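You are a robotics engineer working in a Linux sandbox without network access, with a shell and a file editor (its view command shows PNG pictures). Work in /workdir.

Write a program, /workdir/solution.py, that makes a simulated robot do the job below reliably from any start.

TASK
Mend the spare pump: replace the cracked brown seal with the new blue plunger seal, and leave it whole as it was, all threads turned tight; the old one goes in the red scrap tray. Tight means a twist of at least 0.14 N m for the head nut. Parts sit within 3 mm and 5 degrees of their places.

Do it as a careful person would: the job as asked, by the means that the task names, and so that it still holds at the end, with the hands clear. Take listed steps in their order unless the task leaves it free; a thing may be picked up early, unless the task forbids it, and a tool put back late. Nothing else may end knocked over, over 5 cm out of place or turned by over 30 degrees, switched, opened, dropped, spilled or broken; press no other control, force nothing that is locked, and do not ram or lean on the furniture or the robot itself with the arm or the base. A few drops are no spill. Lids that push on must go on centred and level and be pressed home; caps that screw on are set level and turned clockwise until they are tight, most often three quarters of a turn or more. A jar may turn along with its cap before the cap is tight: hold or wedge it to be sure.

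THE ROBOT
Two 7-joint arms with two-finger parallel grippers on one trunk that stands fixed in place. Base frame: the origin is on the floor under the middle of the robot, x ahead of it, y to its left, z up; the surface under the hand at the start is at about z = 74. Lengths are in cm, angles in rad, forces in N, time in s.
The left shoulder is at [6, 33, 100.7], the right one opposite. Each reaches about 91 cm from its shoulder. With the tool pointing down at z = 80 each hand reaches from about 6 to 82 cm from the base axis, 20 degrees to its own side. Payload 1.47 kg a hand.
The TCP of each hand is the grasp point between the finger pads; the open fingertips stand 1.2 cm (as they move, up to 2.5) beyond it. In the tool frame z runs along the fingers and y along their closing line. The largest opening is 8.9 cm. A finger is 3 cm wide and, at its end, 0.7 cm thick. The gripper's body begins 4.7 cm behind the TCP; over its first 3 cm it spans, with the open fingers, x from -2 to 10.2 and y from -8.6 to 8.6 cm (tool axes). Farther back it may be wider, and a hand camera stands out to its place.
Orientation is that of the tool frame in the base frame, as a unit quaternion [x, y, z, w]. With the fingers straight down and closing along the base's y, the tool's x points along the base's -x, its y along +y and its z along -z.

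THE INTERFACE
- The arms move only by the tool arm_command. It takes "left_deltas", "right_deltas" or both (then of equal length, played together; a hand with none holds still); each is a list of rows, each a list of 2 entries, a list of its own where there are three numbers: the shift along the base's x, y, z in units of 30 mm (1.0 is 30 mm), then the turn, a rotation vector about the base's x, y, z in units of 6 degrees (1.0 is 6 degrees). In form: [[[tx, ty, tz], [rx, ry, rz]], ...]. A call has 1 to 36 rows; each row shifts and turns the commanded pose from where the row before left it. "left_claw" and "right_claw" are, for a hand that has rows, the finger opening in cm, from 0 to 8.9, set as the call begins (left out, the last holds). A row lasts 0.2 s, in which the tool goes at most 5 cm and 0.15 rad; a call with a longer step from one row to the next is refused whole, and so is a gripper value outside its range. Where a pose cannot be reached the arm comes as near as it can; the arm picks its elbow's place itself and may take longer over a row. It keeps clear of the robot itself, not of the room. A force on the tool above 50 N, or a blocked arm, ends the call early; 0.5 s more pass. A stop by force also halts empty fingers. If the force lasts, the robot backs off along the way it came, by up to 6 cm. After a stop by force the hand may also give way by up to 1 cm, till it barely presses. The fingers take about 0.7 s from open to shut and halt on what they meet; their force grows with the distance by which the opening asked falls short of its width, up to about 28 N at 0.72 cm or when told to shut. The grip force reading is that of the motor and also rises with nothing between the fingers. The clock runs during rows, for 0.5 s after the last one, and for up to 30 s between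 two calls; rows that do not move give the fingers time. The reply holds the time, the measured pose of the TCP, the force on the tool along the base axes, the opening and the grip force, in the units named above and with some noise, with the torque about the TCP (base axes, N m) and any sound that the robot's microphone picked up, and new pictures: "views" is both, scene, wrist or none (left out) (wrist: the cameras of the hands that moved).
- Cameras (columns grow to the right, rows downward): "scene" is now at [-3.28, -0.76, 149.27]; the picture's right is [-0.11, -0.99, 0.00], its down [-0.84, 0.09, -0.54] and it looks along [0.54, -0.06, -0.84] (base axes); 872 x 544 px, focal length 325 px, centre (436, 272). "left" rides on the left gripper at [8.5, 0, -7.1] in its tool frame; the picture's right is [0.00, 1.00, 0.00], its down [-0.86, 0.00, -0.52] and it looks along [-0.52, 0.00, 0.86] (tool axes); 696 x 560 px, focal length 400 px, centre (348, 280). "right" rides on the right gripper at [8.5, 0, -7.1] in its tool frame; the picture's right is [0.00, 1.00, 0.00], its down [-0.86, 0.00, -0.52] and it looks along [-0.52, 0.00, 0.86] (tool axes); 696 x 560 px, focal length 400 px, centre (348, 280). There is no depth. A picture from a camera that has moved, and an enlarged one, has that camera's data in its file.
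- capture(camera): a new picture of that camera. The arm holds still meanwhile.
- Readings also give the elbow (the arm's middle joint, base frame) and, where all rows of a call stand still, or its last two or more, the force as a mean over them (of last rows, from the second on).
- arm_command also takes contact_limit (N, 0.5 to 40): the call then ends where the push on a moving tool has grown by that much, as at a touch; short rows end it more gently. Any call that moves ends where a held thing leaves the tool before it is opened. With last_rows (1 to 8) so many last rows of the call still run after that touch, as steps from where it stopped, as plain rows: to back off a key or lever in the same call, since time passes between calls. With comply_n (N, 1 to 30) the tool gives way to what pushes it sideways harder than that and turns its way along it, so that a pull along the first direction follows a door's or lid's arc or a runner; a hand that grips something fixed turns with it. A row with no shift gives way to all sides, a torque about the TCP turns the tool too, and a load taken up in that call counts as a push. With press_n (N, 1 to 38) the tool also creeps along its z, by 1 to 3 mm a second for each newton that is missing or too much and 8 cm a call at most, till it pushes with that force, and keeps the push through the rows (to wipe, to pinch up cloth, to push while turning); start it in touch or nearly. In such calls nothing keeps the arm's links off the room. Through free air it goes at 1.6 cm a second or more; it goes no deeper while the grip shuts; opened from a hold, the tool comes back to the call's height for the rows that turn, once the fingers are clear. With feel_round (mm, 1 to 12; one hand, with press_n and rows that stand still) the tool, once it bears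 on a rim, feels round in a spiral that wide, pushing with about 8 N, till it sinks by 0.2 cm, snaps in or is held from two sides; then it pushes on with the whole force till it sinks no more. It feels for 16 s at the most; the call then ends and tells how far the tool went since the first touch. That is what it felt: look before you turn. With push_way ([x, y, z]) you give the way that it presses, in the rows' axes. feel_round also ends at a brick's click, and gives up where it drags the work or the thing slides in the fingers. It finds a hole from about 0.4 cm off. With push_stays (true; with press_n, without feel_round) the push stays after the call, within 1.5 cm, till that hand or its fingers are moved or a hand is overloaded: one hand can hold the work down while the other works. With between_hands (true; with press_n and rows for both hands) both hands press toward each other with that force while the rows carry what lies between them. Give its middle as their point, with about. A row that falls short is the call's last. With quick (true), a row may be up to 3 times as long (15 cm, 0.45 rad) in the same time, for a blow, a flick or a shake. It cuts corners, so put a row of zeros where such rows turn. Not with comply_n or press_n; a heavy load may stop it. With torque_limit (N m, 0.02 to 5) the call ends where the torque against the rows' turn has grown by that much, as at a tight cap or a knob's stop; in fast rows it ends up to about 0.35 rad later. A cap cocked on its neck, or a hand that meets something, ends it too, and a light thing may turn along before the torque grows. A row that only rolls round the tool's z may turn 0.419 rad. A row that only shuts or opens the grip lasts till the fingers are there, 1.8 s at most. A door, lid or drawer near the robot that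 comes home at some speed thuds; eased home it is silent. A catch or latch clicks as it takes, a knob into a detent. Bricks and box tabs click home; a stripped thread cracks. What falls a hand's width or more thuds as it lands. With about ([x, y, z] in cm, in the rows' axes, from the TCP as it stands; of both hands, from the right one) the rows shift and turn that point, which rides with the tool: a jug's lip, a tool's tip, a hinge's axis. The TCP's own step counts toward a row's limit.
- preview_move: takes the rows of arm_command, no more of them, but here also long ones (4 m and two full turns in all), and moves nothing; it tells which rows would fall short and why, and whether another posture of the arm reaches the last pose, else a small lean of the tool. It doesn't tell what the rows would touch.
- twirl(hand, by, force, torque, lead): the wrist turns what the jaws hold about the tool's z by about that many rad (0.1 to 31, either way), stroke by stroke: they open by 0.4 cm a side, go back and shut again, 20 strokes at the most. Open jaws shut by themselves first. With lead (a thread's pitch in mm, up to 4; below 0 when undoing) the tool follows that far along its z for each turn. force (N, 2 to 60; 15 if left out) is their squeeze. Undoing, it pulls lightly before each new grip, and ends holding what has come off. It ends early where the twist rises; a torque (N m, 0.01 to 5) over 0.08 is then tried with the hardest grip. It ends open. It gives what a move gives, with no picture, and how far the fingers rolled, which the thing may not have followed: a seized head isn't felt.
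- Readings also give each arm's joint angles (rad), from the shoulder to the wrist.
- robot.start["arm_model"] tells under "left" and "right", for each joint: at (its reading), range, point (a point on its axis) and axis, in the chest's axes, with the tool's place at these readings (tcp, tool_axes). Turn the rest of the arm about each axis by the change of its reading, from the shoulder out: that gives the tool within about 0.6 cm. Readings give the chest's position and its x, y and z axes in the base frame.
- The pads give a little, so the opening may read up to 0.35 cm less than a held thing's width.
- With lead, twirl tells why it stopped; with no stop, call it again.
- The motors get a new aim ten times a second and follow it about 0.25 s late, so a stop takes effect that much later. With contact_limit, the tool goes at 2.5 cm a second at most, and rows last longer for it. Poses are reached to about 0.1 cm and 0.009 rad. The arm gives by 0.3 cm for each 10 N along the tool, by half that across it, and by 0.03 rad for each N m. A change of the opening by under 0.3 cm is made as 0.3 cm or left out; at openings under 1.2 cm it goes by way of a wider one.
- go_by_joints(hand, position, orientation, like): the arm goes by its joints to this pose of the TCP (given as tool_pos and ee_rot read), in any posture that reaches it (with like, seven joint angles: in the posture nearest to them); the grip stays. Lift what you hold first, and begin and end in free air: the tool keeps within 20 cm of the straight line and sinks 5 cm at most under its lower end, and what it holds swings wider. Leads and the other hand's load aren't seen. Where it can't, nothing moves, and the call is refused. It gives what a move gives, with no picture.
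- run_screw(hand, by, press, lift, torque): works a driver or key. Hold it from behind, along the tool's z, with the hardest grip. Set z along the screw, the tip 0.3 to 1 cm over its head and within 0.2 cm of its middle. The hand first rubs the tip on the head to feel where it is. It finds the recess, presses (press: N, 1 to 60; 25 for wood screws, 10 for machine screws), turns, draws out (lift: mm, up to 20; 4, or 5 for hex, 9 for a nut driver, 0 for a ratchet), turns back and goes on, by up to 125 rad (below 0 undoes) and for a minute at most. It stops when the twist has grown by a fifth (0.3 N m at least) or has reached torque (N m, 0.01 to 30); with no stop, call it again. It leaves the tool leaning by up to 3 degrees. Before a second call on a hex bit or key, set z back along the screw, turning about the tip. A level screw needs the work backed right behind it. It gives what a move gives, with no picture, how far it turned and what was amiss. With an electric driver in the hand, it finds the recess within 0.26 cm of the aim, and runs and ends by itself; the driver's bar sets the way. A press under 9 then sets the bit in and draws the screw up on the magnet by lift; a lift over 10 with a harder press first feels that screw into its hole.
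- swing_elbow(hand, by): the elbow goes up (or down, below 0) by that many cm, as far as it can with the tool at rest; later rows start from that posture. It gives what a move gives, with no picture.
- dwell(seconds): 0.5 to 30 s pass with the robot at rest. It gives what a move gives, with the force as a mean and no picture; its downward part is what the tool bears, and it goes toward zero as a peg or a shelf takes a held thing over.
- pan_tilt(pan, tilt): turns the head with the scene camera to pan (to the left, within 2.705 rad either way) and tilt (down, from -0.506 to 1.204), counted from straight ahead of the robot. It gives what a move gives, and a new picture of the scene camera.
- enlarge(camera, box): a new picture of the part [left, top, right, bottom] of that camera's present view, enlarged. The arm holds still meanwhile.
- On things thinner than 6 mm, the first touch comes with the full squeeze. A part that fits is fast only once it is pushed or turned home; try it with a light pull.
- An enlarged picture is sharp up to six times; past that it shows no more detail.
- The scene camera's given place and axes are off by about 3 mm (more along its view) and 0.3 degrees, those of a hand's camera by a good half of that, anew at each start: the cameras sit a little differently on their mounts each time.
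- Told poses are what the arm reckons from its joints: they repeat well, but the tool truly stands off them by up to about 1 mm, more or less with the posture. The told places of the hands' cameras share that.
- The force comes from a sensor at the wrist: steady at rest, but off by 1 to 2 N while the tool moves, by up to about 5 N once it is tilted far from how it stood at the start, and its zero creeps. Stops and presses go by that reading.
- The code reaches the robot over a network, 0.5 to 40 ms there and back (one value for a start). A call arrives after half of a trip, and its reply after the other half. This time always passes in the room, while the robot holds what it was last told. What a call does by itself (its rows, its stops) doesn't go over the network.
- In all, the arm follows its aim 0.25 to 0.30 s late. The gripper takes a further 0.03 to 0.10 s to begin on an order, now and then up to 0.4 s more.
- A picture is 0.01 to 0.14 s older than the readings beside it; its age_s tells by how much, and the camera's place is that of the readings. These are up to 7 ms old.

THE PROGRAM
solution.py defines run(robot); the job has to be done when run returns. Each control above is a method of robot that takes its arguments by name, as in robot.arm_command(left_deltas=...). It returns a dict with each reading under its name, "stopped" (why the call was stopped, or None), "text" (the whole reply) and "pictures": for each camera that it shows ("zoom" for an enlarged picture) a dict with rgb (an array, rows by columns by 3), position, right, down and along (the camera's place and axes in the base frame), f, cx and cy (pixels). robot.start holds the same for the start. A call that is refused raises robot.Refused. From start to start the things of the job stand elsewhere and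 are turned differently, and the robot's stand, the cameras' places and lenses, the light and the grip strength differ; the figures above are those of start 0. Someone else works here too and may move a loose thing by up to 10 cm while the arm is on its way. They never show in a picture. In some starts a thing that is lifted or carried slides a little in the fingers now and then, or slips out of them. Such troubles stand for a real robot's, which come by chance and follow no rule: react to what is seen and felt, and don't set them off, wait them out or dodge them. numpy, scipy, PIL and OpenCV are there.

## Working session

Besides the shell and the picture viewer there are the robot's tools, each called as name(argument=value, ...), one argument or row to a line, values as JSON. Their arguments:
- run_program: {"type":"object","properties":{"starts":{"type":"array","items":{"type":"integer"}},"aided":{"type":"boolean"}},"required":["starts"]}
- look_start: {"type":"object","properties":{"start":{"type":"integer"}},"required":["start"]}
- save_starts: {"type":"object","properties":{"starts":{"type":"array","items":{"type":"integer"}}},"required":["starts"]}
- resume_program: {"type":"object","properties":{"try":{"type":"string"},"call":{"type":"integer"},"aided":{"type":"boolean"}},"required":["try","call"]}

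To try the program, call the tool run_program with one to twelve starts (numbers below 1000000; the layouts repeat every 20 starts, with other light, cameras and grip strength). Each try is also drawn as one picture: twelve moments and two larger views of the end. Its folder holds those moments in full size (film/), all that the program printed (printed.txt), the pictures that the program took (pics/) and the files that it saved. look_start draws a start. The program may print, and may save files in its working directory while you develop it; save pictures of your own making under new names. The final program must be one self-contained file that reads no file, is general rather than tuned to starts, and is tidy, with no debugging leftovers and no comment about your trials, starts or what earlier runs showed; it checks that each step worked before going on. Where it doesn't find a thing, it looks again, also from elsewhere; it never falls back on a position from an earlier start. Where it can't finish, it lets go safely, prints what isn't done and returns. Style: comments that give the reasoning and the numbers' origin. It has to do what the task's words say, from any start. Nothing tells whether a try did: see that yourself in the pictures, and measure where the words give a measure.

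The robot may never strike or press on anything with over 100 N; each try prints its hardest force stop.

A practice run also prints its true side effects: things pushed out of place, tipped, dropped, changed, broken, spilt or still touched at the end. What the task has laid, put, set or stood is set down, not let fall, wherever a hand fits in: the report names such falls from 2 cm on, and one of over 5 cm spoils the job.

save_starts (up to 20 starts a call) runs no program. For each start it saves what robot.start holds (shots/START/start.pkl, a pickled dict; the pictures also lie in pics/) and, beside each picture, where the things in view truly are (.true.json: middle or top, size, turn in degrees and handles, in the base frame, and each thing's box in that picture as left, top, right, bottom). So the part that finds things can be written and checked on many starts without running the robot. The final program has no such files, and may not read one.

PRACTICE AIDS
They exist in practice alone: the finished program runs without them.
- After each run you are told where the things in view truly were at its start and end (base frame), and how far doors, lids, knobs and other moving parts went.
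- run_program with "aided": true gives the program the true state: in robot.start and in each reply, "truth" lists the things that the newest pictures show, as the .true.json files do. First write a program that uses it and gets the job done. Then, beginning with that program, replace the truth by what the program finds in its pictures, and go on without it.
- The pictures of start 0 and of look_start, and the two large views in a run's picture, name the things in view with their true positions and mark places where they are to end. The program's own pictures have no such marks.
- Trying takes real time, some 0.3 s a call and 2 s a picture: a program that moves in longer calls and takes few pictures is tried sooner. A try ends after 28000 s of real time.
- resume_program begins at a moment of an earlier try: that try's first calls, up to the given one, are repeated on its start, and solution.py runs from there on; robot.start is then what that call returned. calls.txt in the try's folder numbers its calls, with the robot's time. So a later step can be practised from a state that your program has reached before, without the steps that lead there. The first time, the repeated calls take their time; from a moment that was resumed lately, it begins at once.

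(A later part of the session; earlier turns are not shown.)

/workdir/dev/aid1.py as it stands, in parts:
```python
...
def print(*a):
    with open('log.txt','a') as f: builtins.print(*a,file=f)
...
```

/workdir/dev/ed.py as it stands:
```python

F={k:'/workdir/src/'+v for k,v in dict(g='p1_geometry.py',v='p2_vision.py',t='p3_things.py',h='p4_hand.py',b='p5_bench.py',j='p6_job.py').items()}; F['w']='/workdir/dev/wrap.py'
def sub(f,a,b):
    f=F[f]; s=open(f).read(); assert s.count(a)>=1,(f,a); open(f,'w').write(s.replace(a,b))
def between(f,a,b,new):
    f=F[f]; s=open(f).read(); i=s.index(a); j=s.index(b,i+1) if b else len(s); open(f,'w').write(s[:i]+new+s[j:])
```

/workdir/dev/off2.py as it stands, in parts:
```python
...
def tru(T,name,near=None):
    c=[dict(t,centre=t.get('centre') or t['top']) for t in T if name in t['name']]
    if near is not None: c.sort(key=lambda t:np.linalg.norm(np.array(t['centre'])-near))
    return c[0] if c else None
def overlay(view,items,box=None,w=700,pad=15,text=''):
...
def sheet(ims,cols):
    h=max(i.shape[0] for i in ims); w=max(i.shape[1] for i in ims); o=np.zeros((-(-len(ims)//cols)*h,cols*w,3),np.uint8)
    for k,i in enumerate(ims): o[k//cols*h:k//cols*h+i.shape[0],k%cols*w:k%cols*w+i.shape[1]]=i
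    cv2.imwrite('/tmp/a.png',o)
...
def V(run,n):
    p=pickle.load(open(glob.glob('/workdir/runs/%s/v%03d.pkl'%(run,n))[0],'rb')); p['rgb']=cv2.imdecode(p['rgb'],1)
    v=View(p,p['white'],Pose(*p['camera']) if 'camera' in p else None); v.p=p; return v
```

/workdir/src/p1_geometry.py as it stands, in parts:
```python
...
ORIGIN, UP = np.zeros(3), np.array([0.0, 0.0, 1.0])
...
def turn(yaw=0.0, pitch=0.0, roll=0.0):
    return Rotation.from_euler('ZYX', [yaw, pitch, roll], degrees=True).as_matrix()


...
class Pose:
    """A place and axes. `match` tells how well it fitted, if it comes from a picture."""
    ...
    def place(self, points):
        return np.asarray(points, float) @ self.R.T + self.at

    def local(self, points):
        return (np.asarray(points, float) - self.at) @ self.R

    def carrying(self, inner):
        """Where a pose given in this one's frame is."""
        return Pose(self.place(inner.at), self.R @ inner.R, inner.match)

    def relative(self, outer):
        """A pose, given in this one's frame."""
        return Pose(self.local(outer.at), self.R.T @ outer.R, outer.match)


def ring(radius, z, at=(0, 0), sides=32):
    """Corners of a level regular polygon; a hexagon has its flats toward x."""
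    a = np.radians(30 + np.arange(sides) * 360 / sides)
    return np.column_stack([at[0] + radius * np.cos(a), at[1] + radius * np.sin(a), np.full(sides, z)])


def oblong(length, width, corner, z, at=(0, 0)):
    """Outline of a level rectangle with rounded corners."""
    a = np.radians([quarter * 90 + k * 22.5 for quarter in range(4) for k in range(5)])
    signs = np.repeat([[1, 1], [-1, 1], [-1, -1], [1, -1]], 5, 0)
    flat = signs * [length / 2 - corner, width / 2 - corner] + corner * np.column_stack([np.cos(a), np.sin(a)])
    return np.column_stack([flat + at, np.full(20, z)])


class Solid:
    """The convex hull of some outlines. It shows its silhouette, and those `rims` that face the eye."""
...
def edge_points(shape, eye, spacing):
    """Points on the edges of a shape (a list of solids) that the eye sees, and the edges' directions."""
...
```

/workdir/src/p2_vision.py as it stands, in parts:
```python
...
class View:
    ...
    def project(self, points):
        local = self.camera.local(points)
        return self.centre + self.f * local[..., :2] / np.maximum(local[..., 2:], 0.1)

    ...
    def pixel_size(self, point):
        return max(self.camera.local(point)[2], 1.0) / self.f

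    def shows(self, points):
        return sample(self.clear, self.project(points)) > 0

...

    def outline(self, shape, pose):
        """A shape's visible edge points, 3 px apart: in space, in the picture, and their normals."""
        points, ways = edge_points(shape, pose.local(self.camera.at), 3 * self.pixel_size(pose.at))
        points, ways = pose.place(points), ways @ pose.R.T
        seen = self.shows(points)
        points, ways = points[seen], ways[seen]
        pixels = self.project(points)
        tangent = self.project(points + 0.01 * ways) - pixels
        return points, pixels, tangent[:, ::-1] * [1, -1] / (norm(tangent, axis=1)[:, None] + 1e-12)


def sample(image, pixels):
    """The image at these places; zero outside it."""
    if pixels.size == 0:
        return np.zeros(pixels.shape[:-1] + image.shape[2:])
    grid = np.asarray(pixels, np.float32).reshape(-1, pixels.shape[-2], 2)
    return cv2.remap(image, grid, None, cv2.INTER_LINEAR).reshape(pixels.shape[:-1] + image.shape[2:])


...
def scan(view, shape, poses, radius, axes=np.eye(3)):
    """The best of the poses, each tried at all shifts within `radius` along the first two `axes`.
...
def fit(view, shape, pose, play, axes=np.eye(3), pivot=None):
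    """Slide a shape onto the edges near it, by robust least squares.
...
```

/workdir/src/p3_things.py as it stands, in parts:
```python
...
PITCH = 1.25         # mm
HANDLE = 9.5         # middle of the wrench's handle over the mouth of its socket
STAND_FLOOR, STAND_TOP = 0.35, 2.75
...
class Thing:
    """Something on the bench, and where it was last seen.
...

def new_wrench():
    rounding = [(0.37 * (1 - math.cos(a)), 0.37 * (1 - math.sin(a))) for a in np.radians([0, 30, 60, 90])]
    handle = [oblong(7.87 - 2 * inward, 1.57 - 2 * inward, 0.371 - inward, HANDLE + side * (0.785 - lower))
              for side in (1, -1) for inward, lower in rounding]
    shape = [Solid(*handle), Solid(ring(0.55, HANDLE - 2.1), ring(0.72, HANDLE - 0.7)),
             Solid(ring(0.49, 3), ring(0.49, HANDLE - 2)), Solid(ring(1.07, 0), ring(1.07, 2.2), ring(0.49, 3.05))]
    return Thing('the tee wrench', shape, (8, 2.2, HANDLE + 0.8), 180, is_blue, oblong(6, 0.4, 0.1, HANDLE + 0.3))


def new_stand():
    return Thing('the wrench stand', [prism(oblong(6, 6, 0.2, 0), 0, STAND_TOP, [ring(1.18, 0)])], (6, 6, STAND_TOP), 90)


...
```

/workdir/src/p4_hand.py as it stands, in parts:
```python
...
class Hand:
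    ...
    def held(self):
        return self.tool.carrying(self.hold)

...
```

View /tmp/a.png

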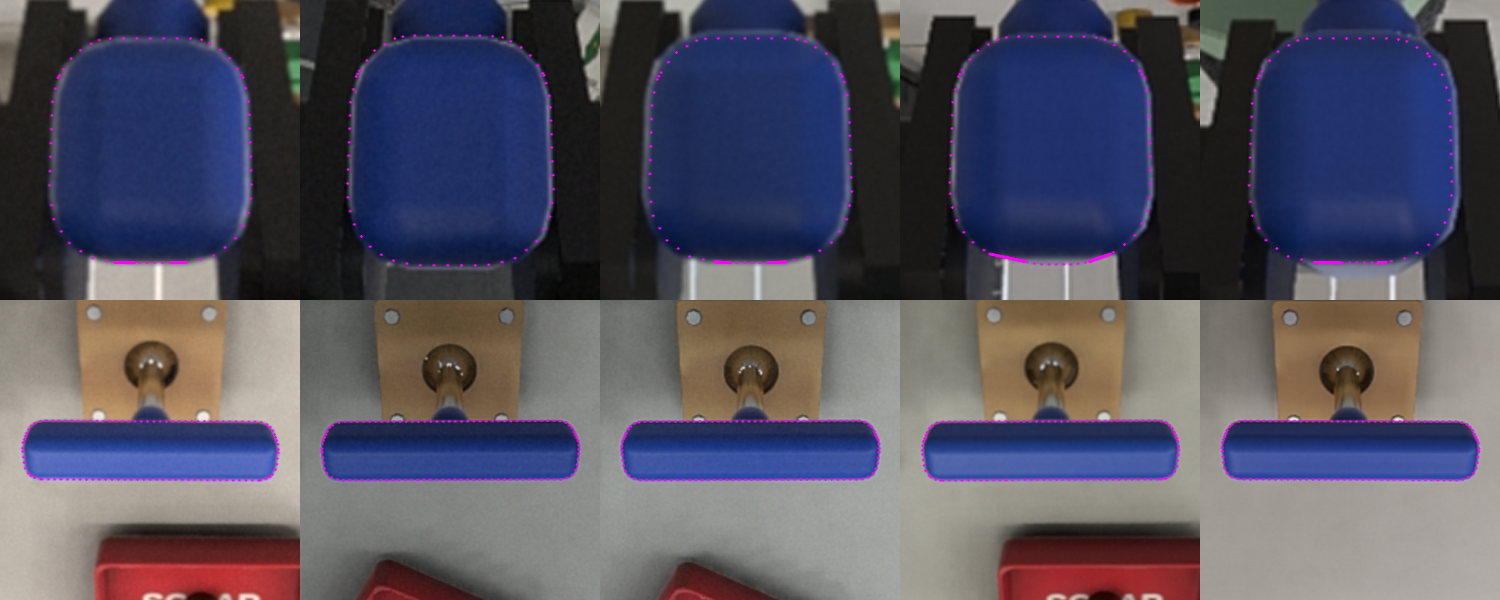

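```bash
cd /workdir && cat > /tmp/e.py <<'E'
exec(open('/workdir/dev/ed.py').read())
between('t','def new_wrench():','def new_stand','''def new_wrench():
    rounding = [(0.52 * (1 - math.cos(a)), 0.52 * (1 - math.sin(a))) for a in np.radians([0, 22, 45, 68, 90])]
    handle = [oblong(7.98 - 2 * inward, 1.6 - 2 * inward, 0.521 - inward, HANDLE + side * (0.875 - lower))
              for side in (1, -1) for inward, lower in rounding]
    shape = [Solid(*handle), Solid(ring(0.55, HANDLE - 2), ring(0.75, HANDLE - 1.4), ring(0.78, HANDLE - 0.7)),
             Solid(ring(0.49, 3), ring(0.49, HANDLE - 2)), Solid(ring(1.07, 0), ring(1.07, 2.2), ring(0.49, 3.05))]
    return Thing('the tee wrench', shape, (8, 2.2, 10.3), 180, is_blue, oblong(6, 0.4, 0.1, HANDLE + 0.3))


''')
sub('t','HANDLE = 9.5 ','HANDLE = 9.43')
sub('t','HANDLE = 9.43        #','HANDLE = 9.43        #')
E
python3 /tmp/e.py; grep -n "^HANDLE" src/p3_things.py
cat > /tmp/o1.py <<'E'
exec(open('dev/off2.py').read())
w=new_wrench(); ims=[]
def est(view,tool,held):
    handle=Pose(held.place(UP*HANDLE),held.R)
    guesses=[handle.carrying(Pose(ORIGIN,turn(0,p))).carrying(Pose(-UP*HANDLE)) for p in np.arange(-9,9.1,.3)]
    parts=[w.shape[0],w.shape[3]]
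    rough=scan(view,parts,guesses,1.0,held.R[:,[2,1]]*[1,.15])
    return rough,fit(view,parts,rough,(0.06,0.05,0.3,0.3,2,0.3),rough.R,rough.place(UP*HANDLE))
for r in ('029_start11','029_start8','029_start3','029_start14'):
  last=None; hold=None
  for n in range(len(glob.glob('runs/%s/v*.pkl'%r))):
    v=V(r,n); h=v.p['hands'][1]
    if h[3]>8: hold=None
    if h[4] and 1.5<h[3]<1.7 and norm(v.camera.at-h[1])<13:
        tool=Pose(h[1],h[2]); t=tru(v.p['truth'],'wrench'); hold=hold or Pose(*h[4])
        if (last is None or norm(last-h[1])>.3):
            t0=time.time(); ro,p=est(v,tool,tool.carrying(hold))
            print(r,n,'%.2f %.2f'%(ro.match,p.match),'ERR',p.place(w.centre)-t['centre'],'tilt %.1f/%d'%(p.tilt,t['tilt']),tool.local(p.at),'%.1f'%tool.relative(p).tilt,'%.1fs'%(time.time()-t0))
            if n%3==0 and len(ims)<7: ims.append(overlay(v,[(w.shape,p)],[290,80,410,460],w=230,text=str(n)))
        last=h[1]
sheet(ims,7)
E
python3 /tmp/o1.py
```

```text
13:HANDLE = 9.43        # middle of the wrench's handle over the mouth of its socket
029_start11 30 0.58 0.69 ERR [ 0.   -0.   -0.05] tilt 0.6/1 [5.99 0.13 8.32] 40.1 0.9s
029_start11 33 0.62 0.75 ERR [-0.05 -0.11  0.03] tilt 1.0/2 [5.97 0.11 8.28] 39.2 0.9s
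029_start11 36 0.33 0.55 ERR [ 0.07 -0.22 -0.24] tilt 2.0/1 [ 6.35 -0.01  8.72] 40.1 1.1s
029_start11 39 0.38 0.55 ERR [-0.06 -0.14 -0.16] tilt 1.2/3 [6.2  0.05 8.74] 38.9 1.2s
029_start11 40 0.31 0.78 ERR [-0.   -0.01 -0.03] tilt 6.3/7 [5.9  0.01 8.83] 37.3 1.1s
029_start11 43 0.39 0.59 ERR [-0.04 -0.12 -0.12] tilt 4.3/6 [6.17 0.05 8.76] 38.8 1.1s
029_start11 44 0.34 0.43 ERR [ 0.05 -0.17 -0.31] tilt 8.1/10 [ 6.26 -0.01  8.89] 38.5 1.1s
029_start11 47 0.39 0.61 ERR [ 0.08 -0.18 -0.19] tilt 3.0/6 [ 6.31 -0.06  8.74] 39.9 1.1s
029_start11 48 0.36 0.59 ERR [ 0.05 -0.1  -0.28] tilt 6.9/9 [ 6.24 -0.05  8.81] 39.4 1.2s
029_start11 51 0.41 0.59 ERR [ 0.04 -0.19 -0.18] tilt 2.7/5 [ 6.33 -0.01  8.7 ] 40.1 1.1s
029_start11 52 0.39 0.40 ERR [ 0.03 -0.09 -0.28] tilt 6.4/8 [ 6.36 -0.04  8.79] 39.8 1.1s
029_start11 55 0.41 0.55 ERR [-0.06 -0.12 -0.26] tilt 2.2/5 [6.4  0.01 8.71] 40.4 1.1s
029_start8 33 0.47 0.58 ERR [ 0.02 -0.09  0.01] tilt 1.9/0 [6.03 0.02 8.18] 38.3 1.3s
029_start8 36 0.53 0.65 ERR [ 0.07 -0.24  0.01] tilt 1.2/0 [ 6.16 -0.06  8.13] 39.0 1.3s
029_start8 39 0.51 0.62 ERR [ 0.06  0.   -0.18] tilt 1.9/3 [ 6.   -0.03  8.75] 38.2 1.1s
029_start8 40 0.41 0.46 ERR [ 0.03 -0.24 -0.33] tilt 0.3/2 [6.28 0.04 8.66] 38.5 1.0s
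029_start8 43 0.41 0.69 ERR [-0.03 -0.28 -0.3 ] tilt 1.0/3 [ 6.43 -0.05  8.51] 40.1 1.2s
029_start8 46 0.45 0.53 ERR [-0.03 -0.15 -0.27] tilt 1.3/3 [ 6.29 -0.02  8.61] 39.1 1.1s
029_start8 49 0.52 0.62 ERR [ 0.04 -0.18  0.03] tilt 1.6/1 [6.15 0.06 8.2 ] 39.1 1.3s
029_start8 55 0.63 0.79 ERR [ 0.08 -0.11 -0.02] tilt 1.0/1 [ 6.04 -0.01  8.41] 38.8 1.4s
029_start8 58 0.55 0.86 ERR [-0.   -0.02 -0.09] tilt 1.6/1 [6.03 0.01 8.47] 38.9 1.3s
029_start3 30 0.68 0.86 ERR [ 0.02  0.   -0.07] tilt 0.2/0 [6.07 0.04 8.32] 40.2 1.4s
029_start3 33 0.67 0.76 ERR [ 0.05  0.03 -0.12] tilt 0.4/1 [6.05 0.02 8.36] 40.2 1.3s
029_start3 36 0.55 0.71 ERR [ 0.02 -0.33 -0.19] tilt 1.2/1 [ 6.38 -0.08  8.24] 41.0 1.3s
029_start3 39 0.57 0.72 ERR [ 0.   -0.06 -0.2 ] tilt 0.3/2 [ 6.18 -0.02  8.4 ] 40.7 1.3s
029_start3 40 0.57 0.70 ERR [ 0.07 -0.32 -0.2 ] tilt 2.8/5 [ 6.36 -0.04  8.23] 40.8 1.3s
029_start3 43 0.58 0.78 ERR [ 0.01 -0.07 -0.22] tilt 0.6/2 [ 6.19 -0.01  8.38] 40.8 1.3s
029_start14 34 0.59 0.72 ERR [ 0.05 -0.02 -0.07] tilt 0.3/0 [ 6.22 -0.    8.28] 40.0 1.3s
029_start14 37 0.58 0.82 ERR [ 0.01  0.02 -0.13] tilt 0.3/0 [6.2  0.02 8.31] 40.1 1.3s
029_start14 40 0.51 0.71 ERR [-0.09 -0.1  -0.17] tilt 0.9/1 [6.39 0.03 8.29] 40.7 1.3s
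029_start14 43 0.55 0.80 ERR [ 0.01 -0.11 -0.17] tilt 0.5/1 [ 6.38 -0.05  8.3 ] 40.7 1.3s
```

View /tmp/a.png

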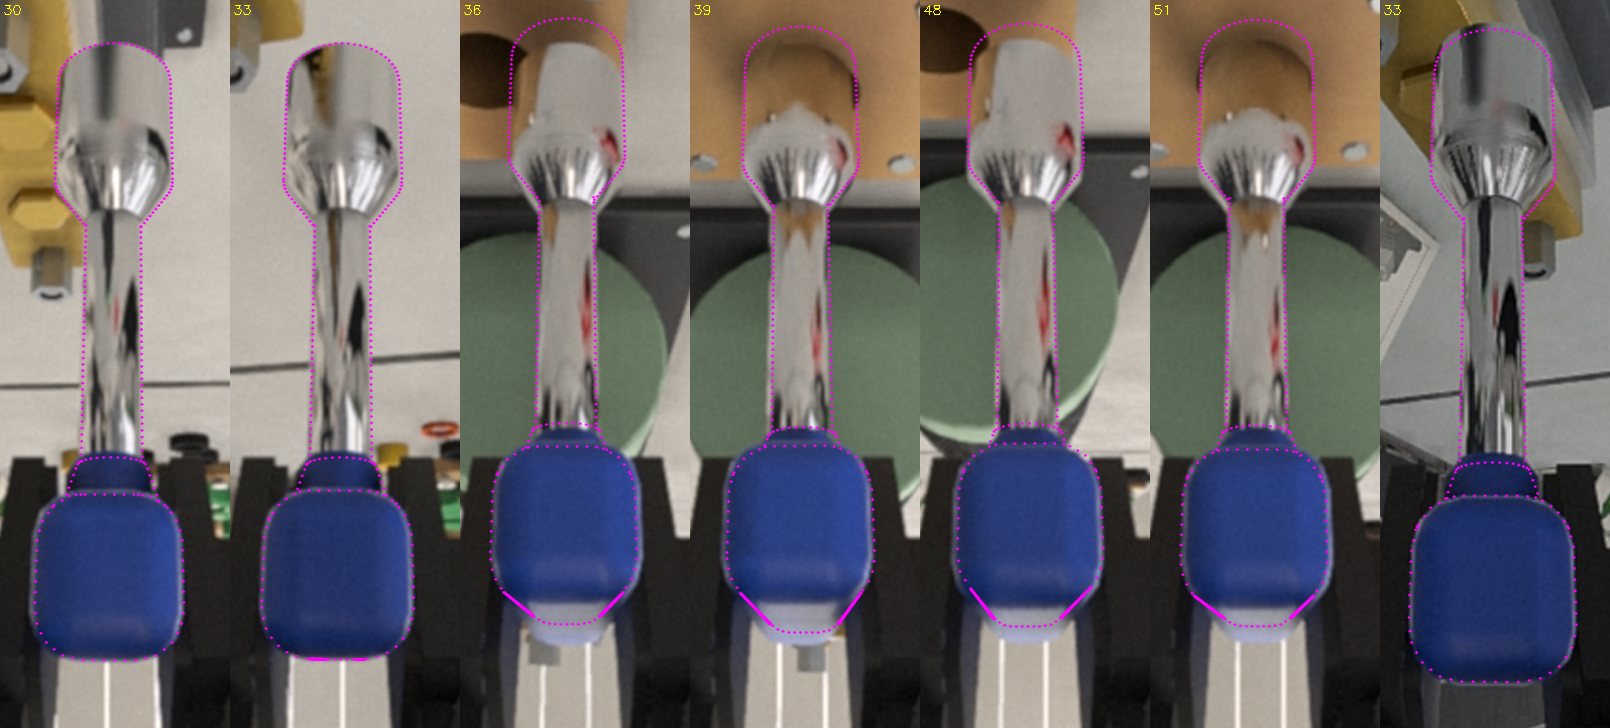

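```bash
cd /workdir && cat > /tmp/o1.py <<'E'
exec(open('dev/off2.py').read())
w=new_wrench(); ims=[]
A=[float(a) for a in sys.argv[1:]] or [2.2,3.05,.49]
cone=Solid(ring(1.07,A[0]),ring(A[2],A[1]),rims=[ring(A[2],A[1])]); shaft=Solid(ring(.49,A[1]),ring(.49,A[1]+.8))
def est(view,tool,held):
    handle=Pose(held.place(UP*HANDLE),held.R)
    guesses=[handle.carrying(Pose(ORIGIN,turn(0,p))).carrying(Pose(-UP*HANDLE)) for p in np.arange(-9,9.1,.3)]
    parts=[w.shape[0],cone,shaft]
    rough=scan(view,parts,guesses,1.0,held.R[:,[2,1]]*[1,.15])
    return rough,fit(view,parts,rough,(0.06,0.05,0.3,0.3,2,0.3),rough.R,rough.place(UP*HANDLE))
for r in ('029_start11','029_start8','029_start3','029_start14'):
  last=None; hold=None
  for n in range(len(glob.glob('runs/%s/v*.pkl'%r))):
    v=V(r,n); h=v.p['hands'][1]
    if h[3]>8: hold=None
    if h[4] and 1.5<h[3]<1.7 and norm(v.camera.at-h[1])<13:
        tool=Pose(h[1],h[2]); t=tru(v.p['truth'],'wrench'); hold=hold or Pose(*h[4])
        if (last is None or norm(last-h[1])>.3) and n<48:
            t0=time.time(); ro,p=est(v,tool,tool.carrying(hold))
            print(r,n,'%.2f %.2f'%(ro.match,p.match),'ERR',p.place(w.centre)-t['centre'],'tilt %.1f/%d'%(p.tilt,t['tilt']),tool.local(p.at),'%.1f'%tool.relative(p).tilt,'%.1fs'%(time.time()-t0))
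            if n%3==0 and len(ims)<10: ims.append(overlay(v,[([cone,shaft],p)],[305,90,395,220],w=320,text=str(n)))
        last=h[1]
sheet(ims,5)
E
python3 /tmp/o1.py
```

```text
029_start11 30 0.52 0.69 ERR [ 0.03 -0.19 -0.  ] tilt 0.5/1 [6.05 0.09 8.21] 39.4 1.2s
029_start11 33 0.51 0.66 ERR [-0.02 -0.06 -0.05] tilt 2.3/2 [6.07 0.07 8.31] 40.6 1.5s
029_start11 36 0.29 0.51 ERR [ 0.03 -0.24 -0.48] tilt 2.5/1 [6.55 0.04 8.87] 40.6 1.6s
029_start11 39 0.31 0.56 ERR [-0.01 -0.14 -0.28] tilt 0.1/3 [6.34 0.04 8.77] 40.0 1.4s
029_start11 40 0.31 0.59 ERR [-0.01 -0.13  0.05] tilt 4.4/7 [6.07 0.02 8.58] 39.2 1.4s
029_start11 43 0.33 0.43 ERR [-0.03 -0.09 -0.38] tilt 3.7/6 [6.37 0.03 8.94] 39.4 1.2s
029_start11 44 0.34 0.44 ERR [ 0.06 -0.16 -0.31] tilt 8.2/10 [ 6.26 -0.03  8.9 ] 38.4 1.4s
029_start11 47 0.34 0.37 ERR [ 0.06 -0.12 -0.41] tilt 3.2/6 [ 6.4  -0.05  8.94] 39.7 1.4s
029_start8 33 0.43 0.75 ERR [ 0.04 -0.04  0.05] tilt 2.5/0 [5.91 0.02 8.22] 37.6 1.6s
029_start8 36 0.47 0.51 ERR [0.   0.   0.07] tilt 2.0/0 [5.89 0.08 8.28] 38.2 1.8s
029_start8 39 0.44 0.74 ERR [ 0.05 -0.06 -0.18] tilt 0.4/3 [ 6.16 -0.05  8.62] 39.7 1.5s
029_start8 40 0.35 0.47 ERR [ 0.02 -0.2  -0.33] tilt 0.3/2 [6.24 0.06 8.7 ] 38.4 1.6s
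029_start8 43 0.36 0.62 ERR [-0.08 -0.19 -0.25] tilt 1.8/3 [6.22 0.02 8.62] 38.6 1.5s
029_start8 46 0.40 0.42 ERR [-0.05 -0.2  -0.34] tilt 2.3/3 [6.29 0.04 8.7 ] 37.9 1.4s
029_start3 30 0.59 0.79 ERR [ 0.03 -0.14 -0.05] tilt 0.2/0 [6.14 0.   8.23] 39.9 1.7s
029_start3 33 0.59 0.75 ERR [ 0.01 -0.04 -0.12] tilt 0.4/1 [6.11 0.04 8.31] 40.3 1.5s
029_start3 36 0.51 0.73 ERR [-0.02 -0.1  -0.19] tilt 1.2/1 [ 6.2  -0.01  8.4 ] 40.9 1.5s
029_start3 39 0.54 0.59 ERR [-0.02 -0.14 -0.19] tilt 0.1/2 [ 6.23 -0.01  8.35] 40.6 2.3s
029_start3 40 0.52 0.76 ERR [ 0.01 -0.09 -0.19] tilt 2.8/5 [6.19 0.04 8.38] 40.8 1.6s
029_start3 43 0.54 0.73 ERR [ 0.03 -0.08 -0.21] tilt 0.4/2 [ 6.19 -0.    8.37] 40.8 1.5s
029_start14 34 0.52 0.70 ERR [ 0.06 -0.06 -0.09] tilt 0.5/0 [ 6.28 -0.01  8.25] 40.3 1.3s
029_start14 37 0.50 0.83 ERR [ 0.01 -0.05 -0.14] tilt 0.5/0 [6.28 0.01 8.27] 40.4 1.4s
029_start14 40 0.49 0.74 ERR [-0.08  0.1  -0.17] tilt 0.9/1 [6.23 0.03 8.43] 40.7 1.8s
029_start14 43 0.49 0.74 ERR [ 0.04  0.04 -0.18] tilt 0.4/1 [ 6.27 -0.04  8.39] 40.8 1.8s
```

View /tmp/a.png

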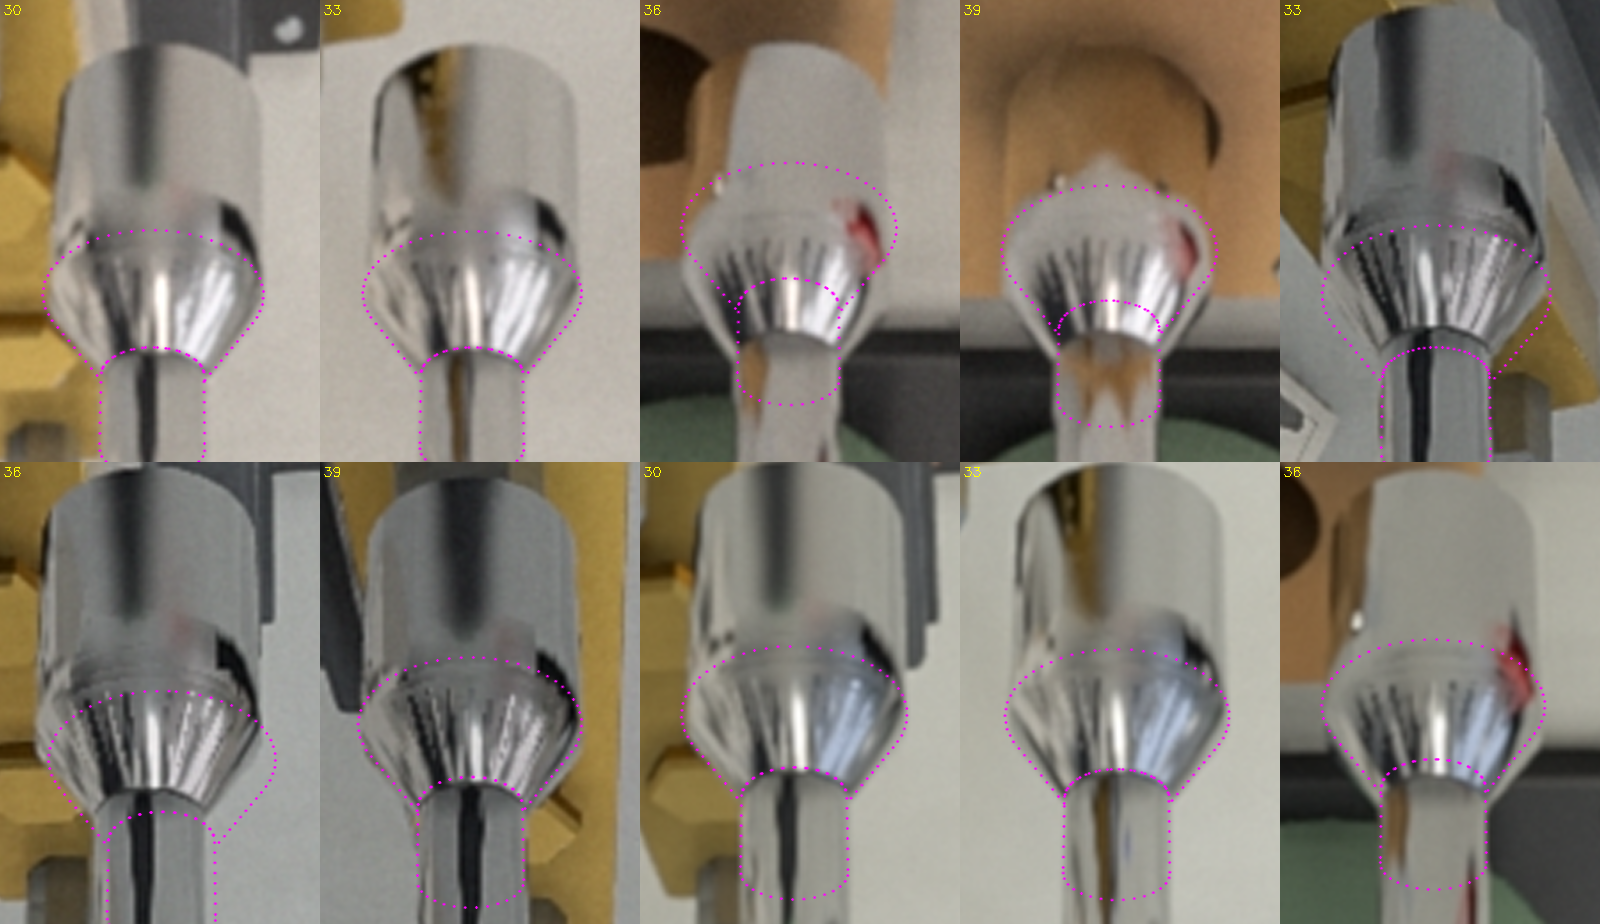

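```bash
cd /workdir && cat > /tmp/e.py <<'E'
exec(open('/workdir/dev/ed.py').read())
between('v','    def outline(self','def sample','''    def outline(self, shape, pose):
        """A shape's visible edge points, some 3 px apart: in space, in the picture, and their normals."""
        spacing = 2 * self.pixel_size(pose.at)
        points, ways = edge_points(shape, pose.local(self.camera.at), spacing)
        points, ways = pose.place(points), ways @ pose.R.T
        pixels = self.project(points)
        tangent = (self.project(points + 0.01 * spacing * ways) - pixels) * 100
        length = norm(tangent, axis=1) + 1e-9
        # An edge that runs toward the camera counts only for as much as it shows.
        keep = (np.diff(np.cumsum(length) // 3, prepend=0) > 0) & self.shows(points)
        return points[keep], pixels[keep], (tangent[:, ::-1] * [1, -1] / length[:, None])[keep]


''')
E
python3 /tmp/e.py
cat > /tmp/o1.py <<'E'
exec(open('dev/off2.py').read())
w=new_wrench(); ims=[]
A=[float(a) for a in sys.argv[1:]] or [2.2,3.05,.49]
cone=Solid(ring(1.07,0),ring(1.07,A[0]),ring(A[2],A[1]),rims=[ring(A[2],A[1])]); shaft=Solid(ring(.49,A[1]),ring(.49,7.4))
def swung(pose,about,pitch):
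    return pose.carrying(Pose(about,turn(0,pitch))).carrying(Pose(-about))
def est(view,tool,held):
    grip=UP*HANDLE
    end=grip+[3.7*np.sign(held.local(view.camera.at)[0]),0,0]
    rough=scan(view,w.shape[:1],[swung(held,grip,p) for p in (-6,-3,0,3,6)],1.5,held.R[:,[2,1]]*[1,.1])
    rough=scan(view,[cone,shaft],[swung(rough,end,p) for p in np.arange(-10,10.1,.2)],.2,held.R[:,[1,1]]/2)
    return rough,fit(view,[w.shape[0],cone,shaft],rough,(0.06,0.05,0.3,0.3,2,0.3),rough.R,rough.place(UP*HANDLE))
for r in ('029_start11','029_start8','029_start3','029_start14'):
  last=None; hold=None
  for n in range(len(glob.glob('runs/%s/v*.pkl'%r))):
    v=V(r,n); h=v.p['hands'][1]
    if h[3]>8: hold=None
    if h[4] and 1.5<h[3]<1.7 and norm(v.camera.at-h[1])<13:
        tool=Pose(h[1],h[2]); t=tru(v.p['truth'],'wrench'); hold=hold or Pose(*h[4])
        if (last is None or norm(last-h[1])>.3) and n<48:
            t0=time.time(); ro,p=est(v,tool,tool.carrying(hold))
            print(r,n,'%.2f %.2f'%(ro.match,p.match),'ERR',p.place(w.centre)-t['centre'],'tilt %.1f/%d'%(p.tilt,t['tilt']),tool.local(p.at),'%.1f'%tool.relative(p).tilt,'%.1fs'%(time.time()-t0))
            if n%3==0 and len(ims)<10: ims.append(overlay(v,[([w.shape[0],cone,shaft],p)],[290,80,410,460],w=160,text=str(n)))
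        last=h[1]
sheet(ims,10)
E
python3 /tmp/o1.py
```

```text
029_start11 30 0.40 0.67 ERR [ 0.04 -0.01 -0.06] tilt 0.7/1 [6.02 0.07 8.31] 40.3 0.7s
029_start11 33 0.46 0.67 ERR [-0.01 -0.   -0.03] tilt 1.9/2 [5.98 0.08 8.34] 40.1 0.6s
029_start11 36 0.48 0.68 ERR [ 0.02 -0.05 -0.07] tilt 1.0/1 [5.91 0.03 8.86] 37.2 0.7s
029_start11 39 0.49 0.65 ERR [ 0.   -0.05 -0.06] tilt 3.1/3 [ 5.92 -0.01  8.83] 36.9 0.7s
029_start11 40 0.47 0.67 ERR [-0.02 -0.08 -0.04] tilt 6.6/7 [5.93 0.02 8.81] 36.9 0.6s
029_start11 43 0.49 0.72 ERR [ 0.02 -0.15  0.02] tilt 6.3/6 [5.95 0.02 8.74] 36.8 0.6s
029_start11 44 0.47 0.80 ERR [ 0.08 -0.06 -0.07] tilt 9.7/10 [ 5.9  -0.04  8.89] 36.9 0.7s
029_start11 47 0.47 0.75 ERR [ 0.06  0.02 -0.08] tilt 5.7/6 [ 5.9  -0.02  8.94] 37.2 0.5s
029_start8 33 0.38 0.73 ERR [-0.01 -0.16 -0.03] tilt 1.2/0 [6.16 0.02 8.13] 38.9 0.9s
029_start8 36 0.50 0.75 ERR [ 0.08 -0.25  0.01] tilt 1.2/0 [ 6.17 -0.06  8.12] 38.9 0.8s
029_start8 39 0.48 0.78 ERR [ 0.02 -0.29  0.  ] tilt 3.3/3 [ 6.01 -0.03  8.49] 36.8 0.8s
029_start8 40 0.49 0.77 ERR [ 0.03 -0.09 -0.17] tilt 1.3/2 [5.95 0.07 8.72] 36.9 0.8s
029_start8 43 0.53 0.71 ERR [-0.07 -0.18 -0.09] tilt 3.7/3 [5.97 0.04 8.61] 36.6 0.8s
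029_start8 46 0.48 0.75 ERR [-0.04 -0.17 -0.05] tilt 3.7/3 [5.99 0.03 8.57] 36.5 0.8s
029_start3 30 0.52 0.73 ERR [ 0.03 -0.13 -0.03] tilt 0.8/0 [6.07 0.03 8.26] 39.3 0.7s
029_start3 33 0.51 0.63 ERR [-0.   -0.08 -0.06] tilt 1.3/1 [6.01 0.06 8.31] 38.9 0.7s
029_start3 36 0.46 0.70 ERR [-0.04 -0.18 -0.02] tilt 1.4/1 [5.98 0.03 8.36] 38.4 0.8s
029_start3 39 0.44 0.70 ERR [-0.01 -0.12 -0.05] tilt 2.2/2 [5.97 0.01 8.38] 38.4 0.8s
029_start3 40 0.49 0.72 ERR [ 0.03 -0.14 -0.06] tilt 5.1/5 [5.97 0.06 8.39] 38.5 0.8s
029_start3 43 0.45 0.68 ERR [ 0.02 -0.15 -0.07] tilt 1.9/2 [ 6.   -0.    8.34] 38.6 0.9s
029_start14 34 0.41 0.68 ERR [ 0.02 -0.14 -0.03] tilt 0.9/0 [ 6.21 -0.    8.23] 38.9 0.8s
029_start14 37 0.47 0.68 ERR [-0.01 -0.11 -0.08] tilt 1.0/0 [6.19 0.02 8.27] 39.0 0.7s
029_start14 40 0.48 0.69 ERR [-0.06 -0.12 -0.05] tilt 1.3/1 [6.17 0.01 8.32] 38.5 0.7s
029_start14 43 0.52 0.76 ERR [ 0.01 -0.13 -0.06] tilt 1.8/1 [6.18 0.01 8.32] 38.6 0.7s
```

View /tmp/a.png

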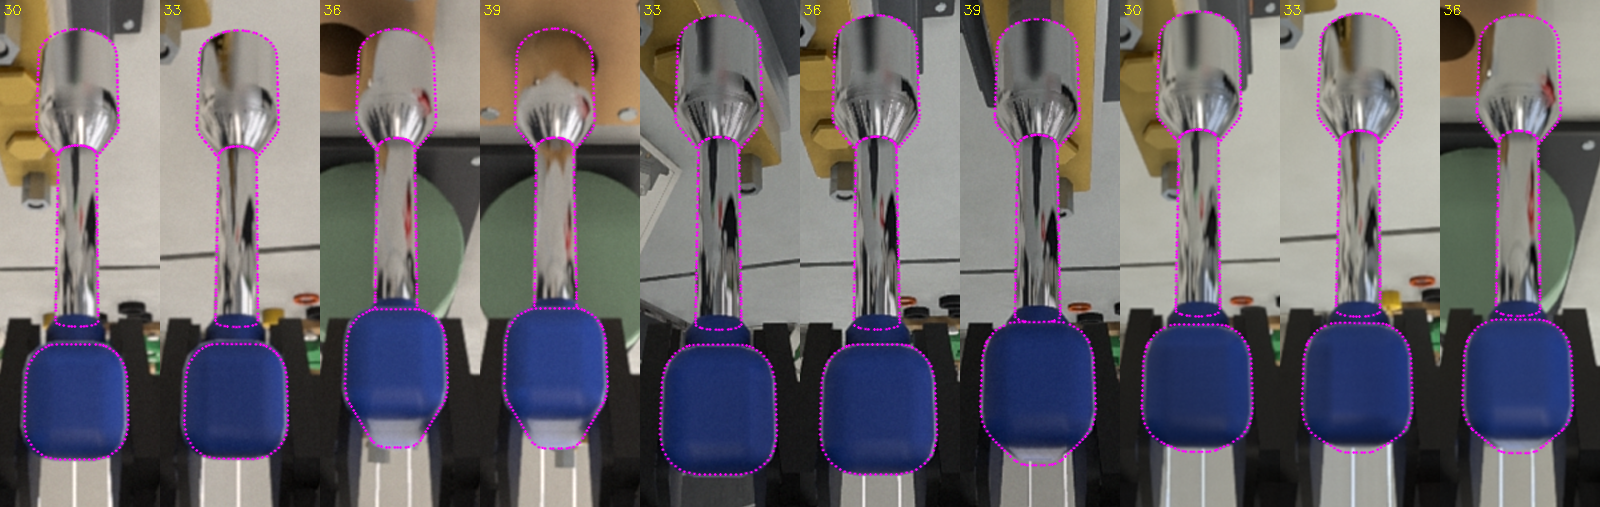

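```bash
cd /workdir && for s in 8 3 11 14; do sed -n '/== step 9/,/== step 11/p' runs/029_start$s/log.txt | grep -E "twirl|nut_on" | sed 's/  */ /g' | cut -c1-150; echo; done; grep -n twirl runs/029_start8/calls.txt | cut -c1-260 | tail -6
```

```text
 665 twirl -> 
 740 twirl -> the twist at the wrist rose to the torque asked for 
 747 nut_on 1 -> P[51.49 -5.56 87.06] y8.6 t0.0 m0.94 
 842 twirl -> 
 912 twirl -> 
 933 twirl -> the twist at the wrist rose to the torque asked for 
 939 nut_on 0 -> P[51.47 5.67 86.95] y20.7 t0.0 m0.88 

 654 twirl -> 
 727 twirl -> the twist at the wrist rose to the torque asked for 
 734 nut_on 1 -> P[61.49 9.34 86.99] y23.3 t0.0 m0.93 
 832 twirl -> 
 905 twirl -> the twist at the wrist rose to the torque asked for 
 912 nut_on 0 -> P[61.5 20.54 86.97] y20.5 t0.0 m0.88 

 667 twirl -> 
 742 twirl -> the twist at the wrist rose to the torque asked for 
 749 nut_on 1 -> P[46.47 -0.62 86.99] y27.5 t0.0 m0.92 
 845 twirl -> 
 919 twirl -> the twist at the wrist rose to the torque asked for 
 926 nut_on 0 -> P[46.46 10.58 86.99] y19.6 t0.0 m0.88 

 686 twirl -> 
 755 twirl -> 
 777 twirl -> the twist at the wrist rose to the torque asked for 
 783 nut_on 1 -> P[46.51 -5.61 87. ] y19.7 t0.0 m0.89 
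 870 twirl -> 
 938 twirl -> 
 960 twirl -> the twist at the wrist rose to the torque asked for 
 967 nut_on 0 -> P[46.5 5.59 86.97] y20.3 t0.0 m0.85 

60:60 395.2 s twirl
233:233 664.7 s twirl
234:234 739.8 s twirl
268:268 842.3 s twirl
269:269 911.5 s twirl
270:270 932.9 s twirl
```

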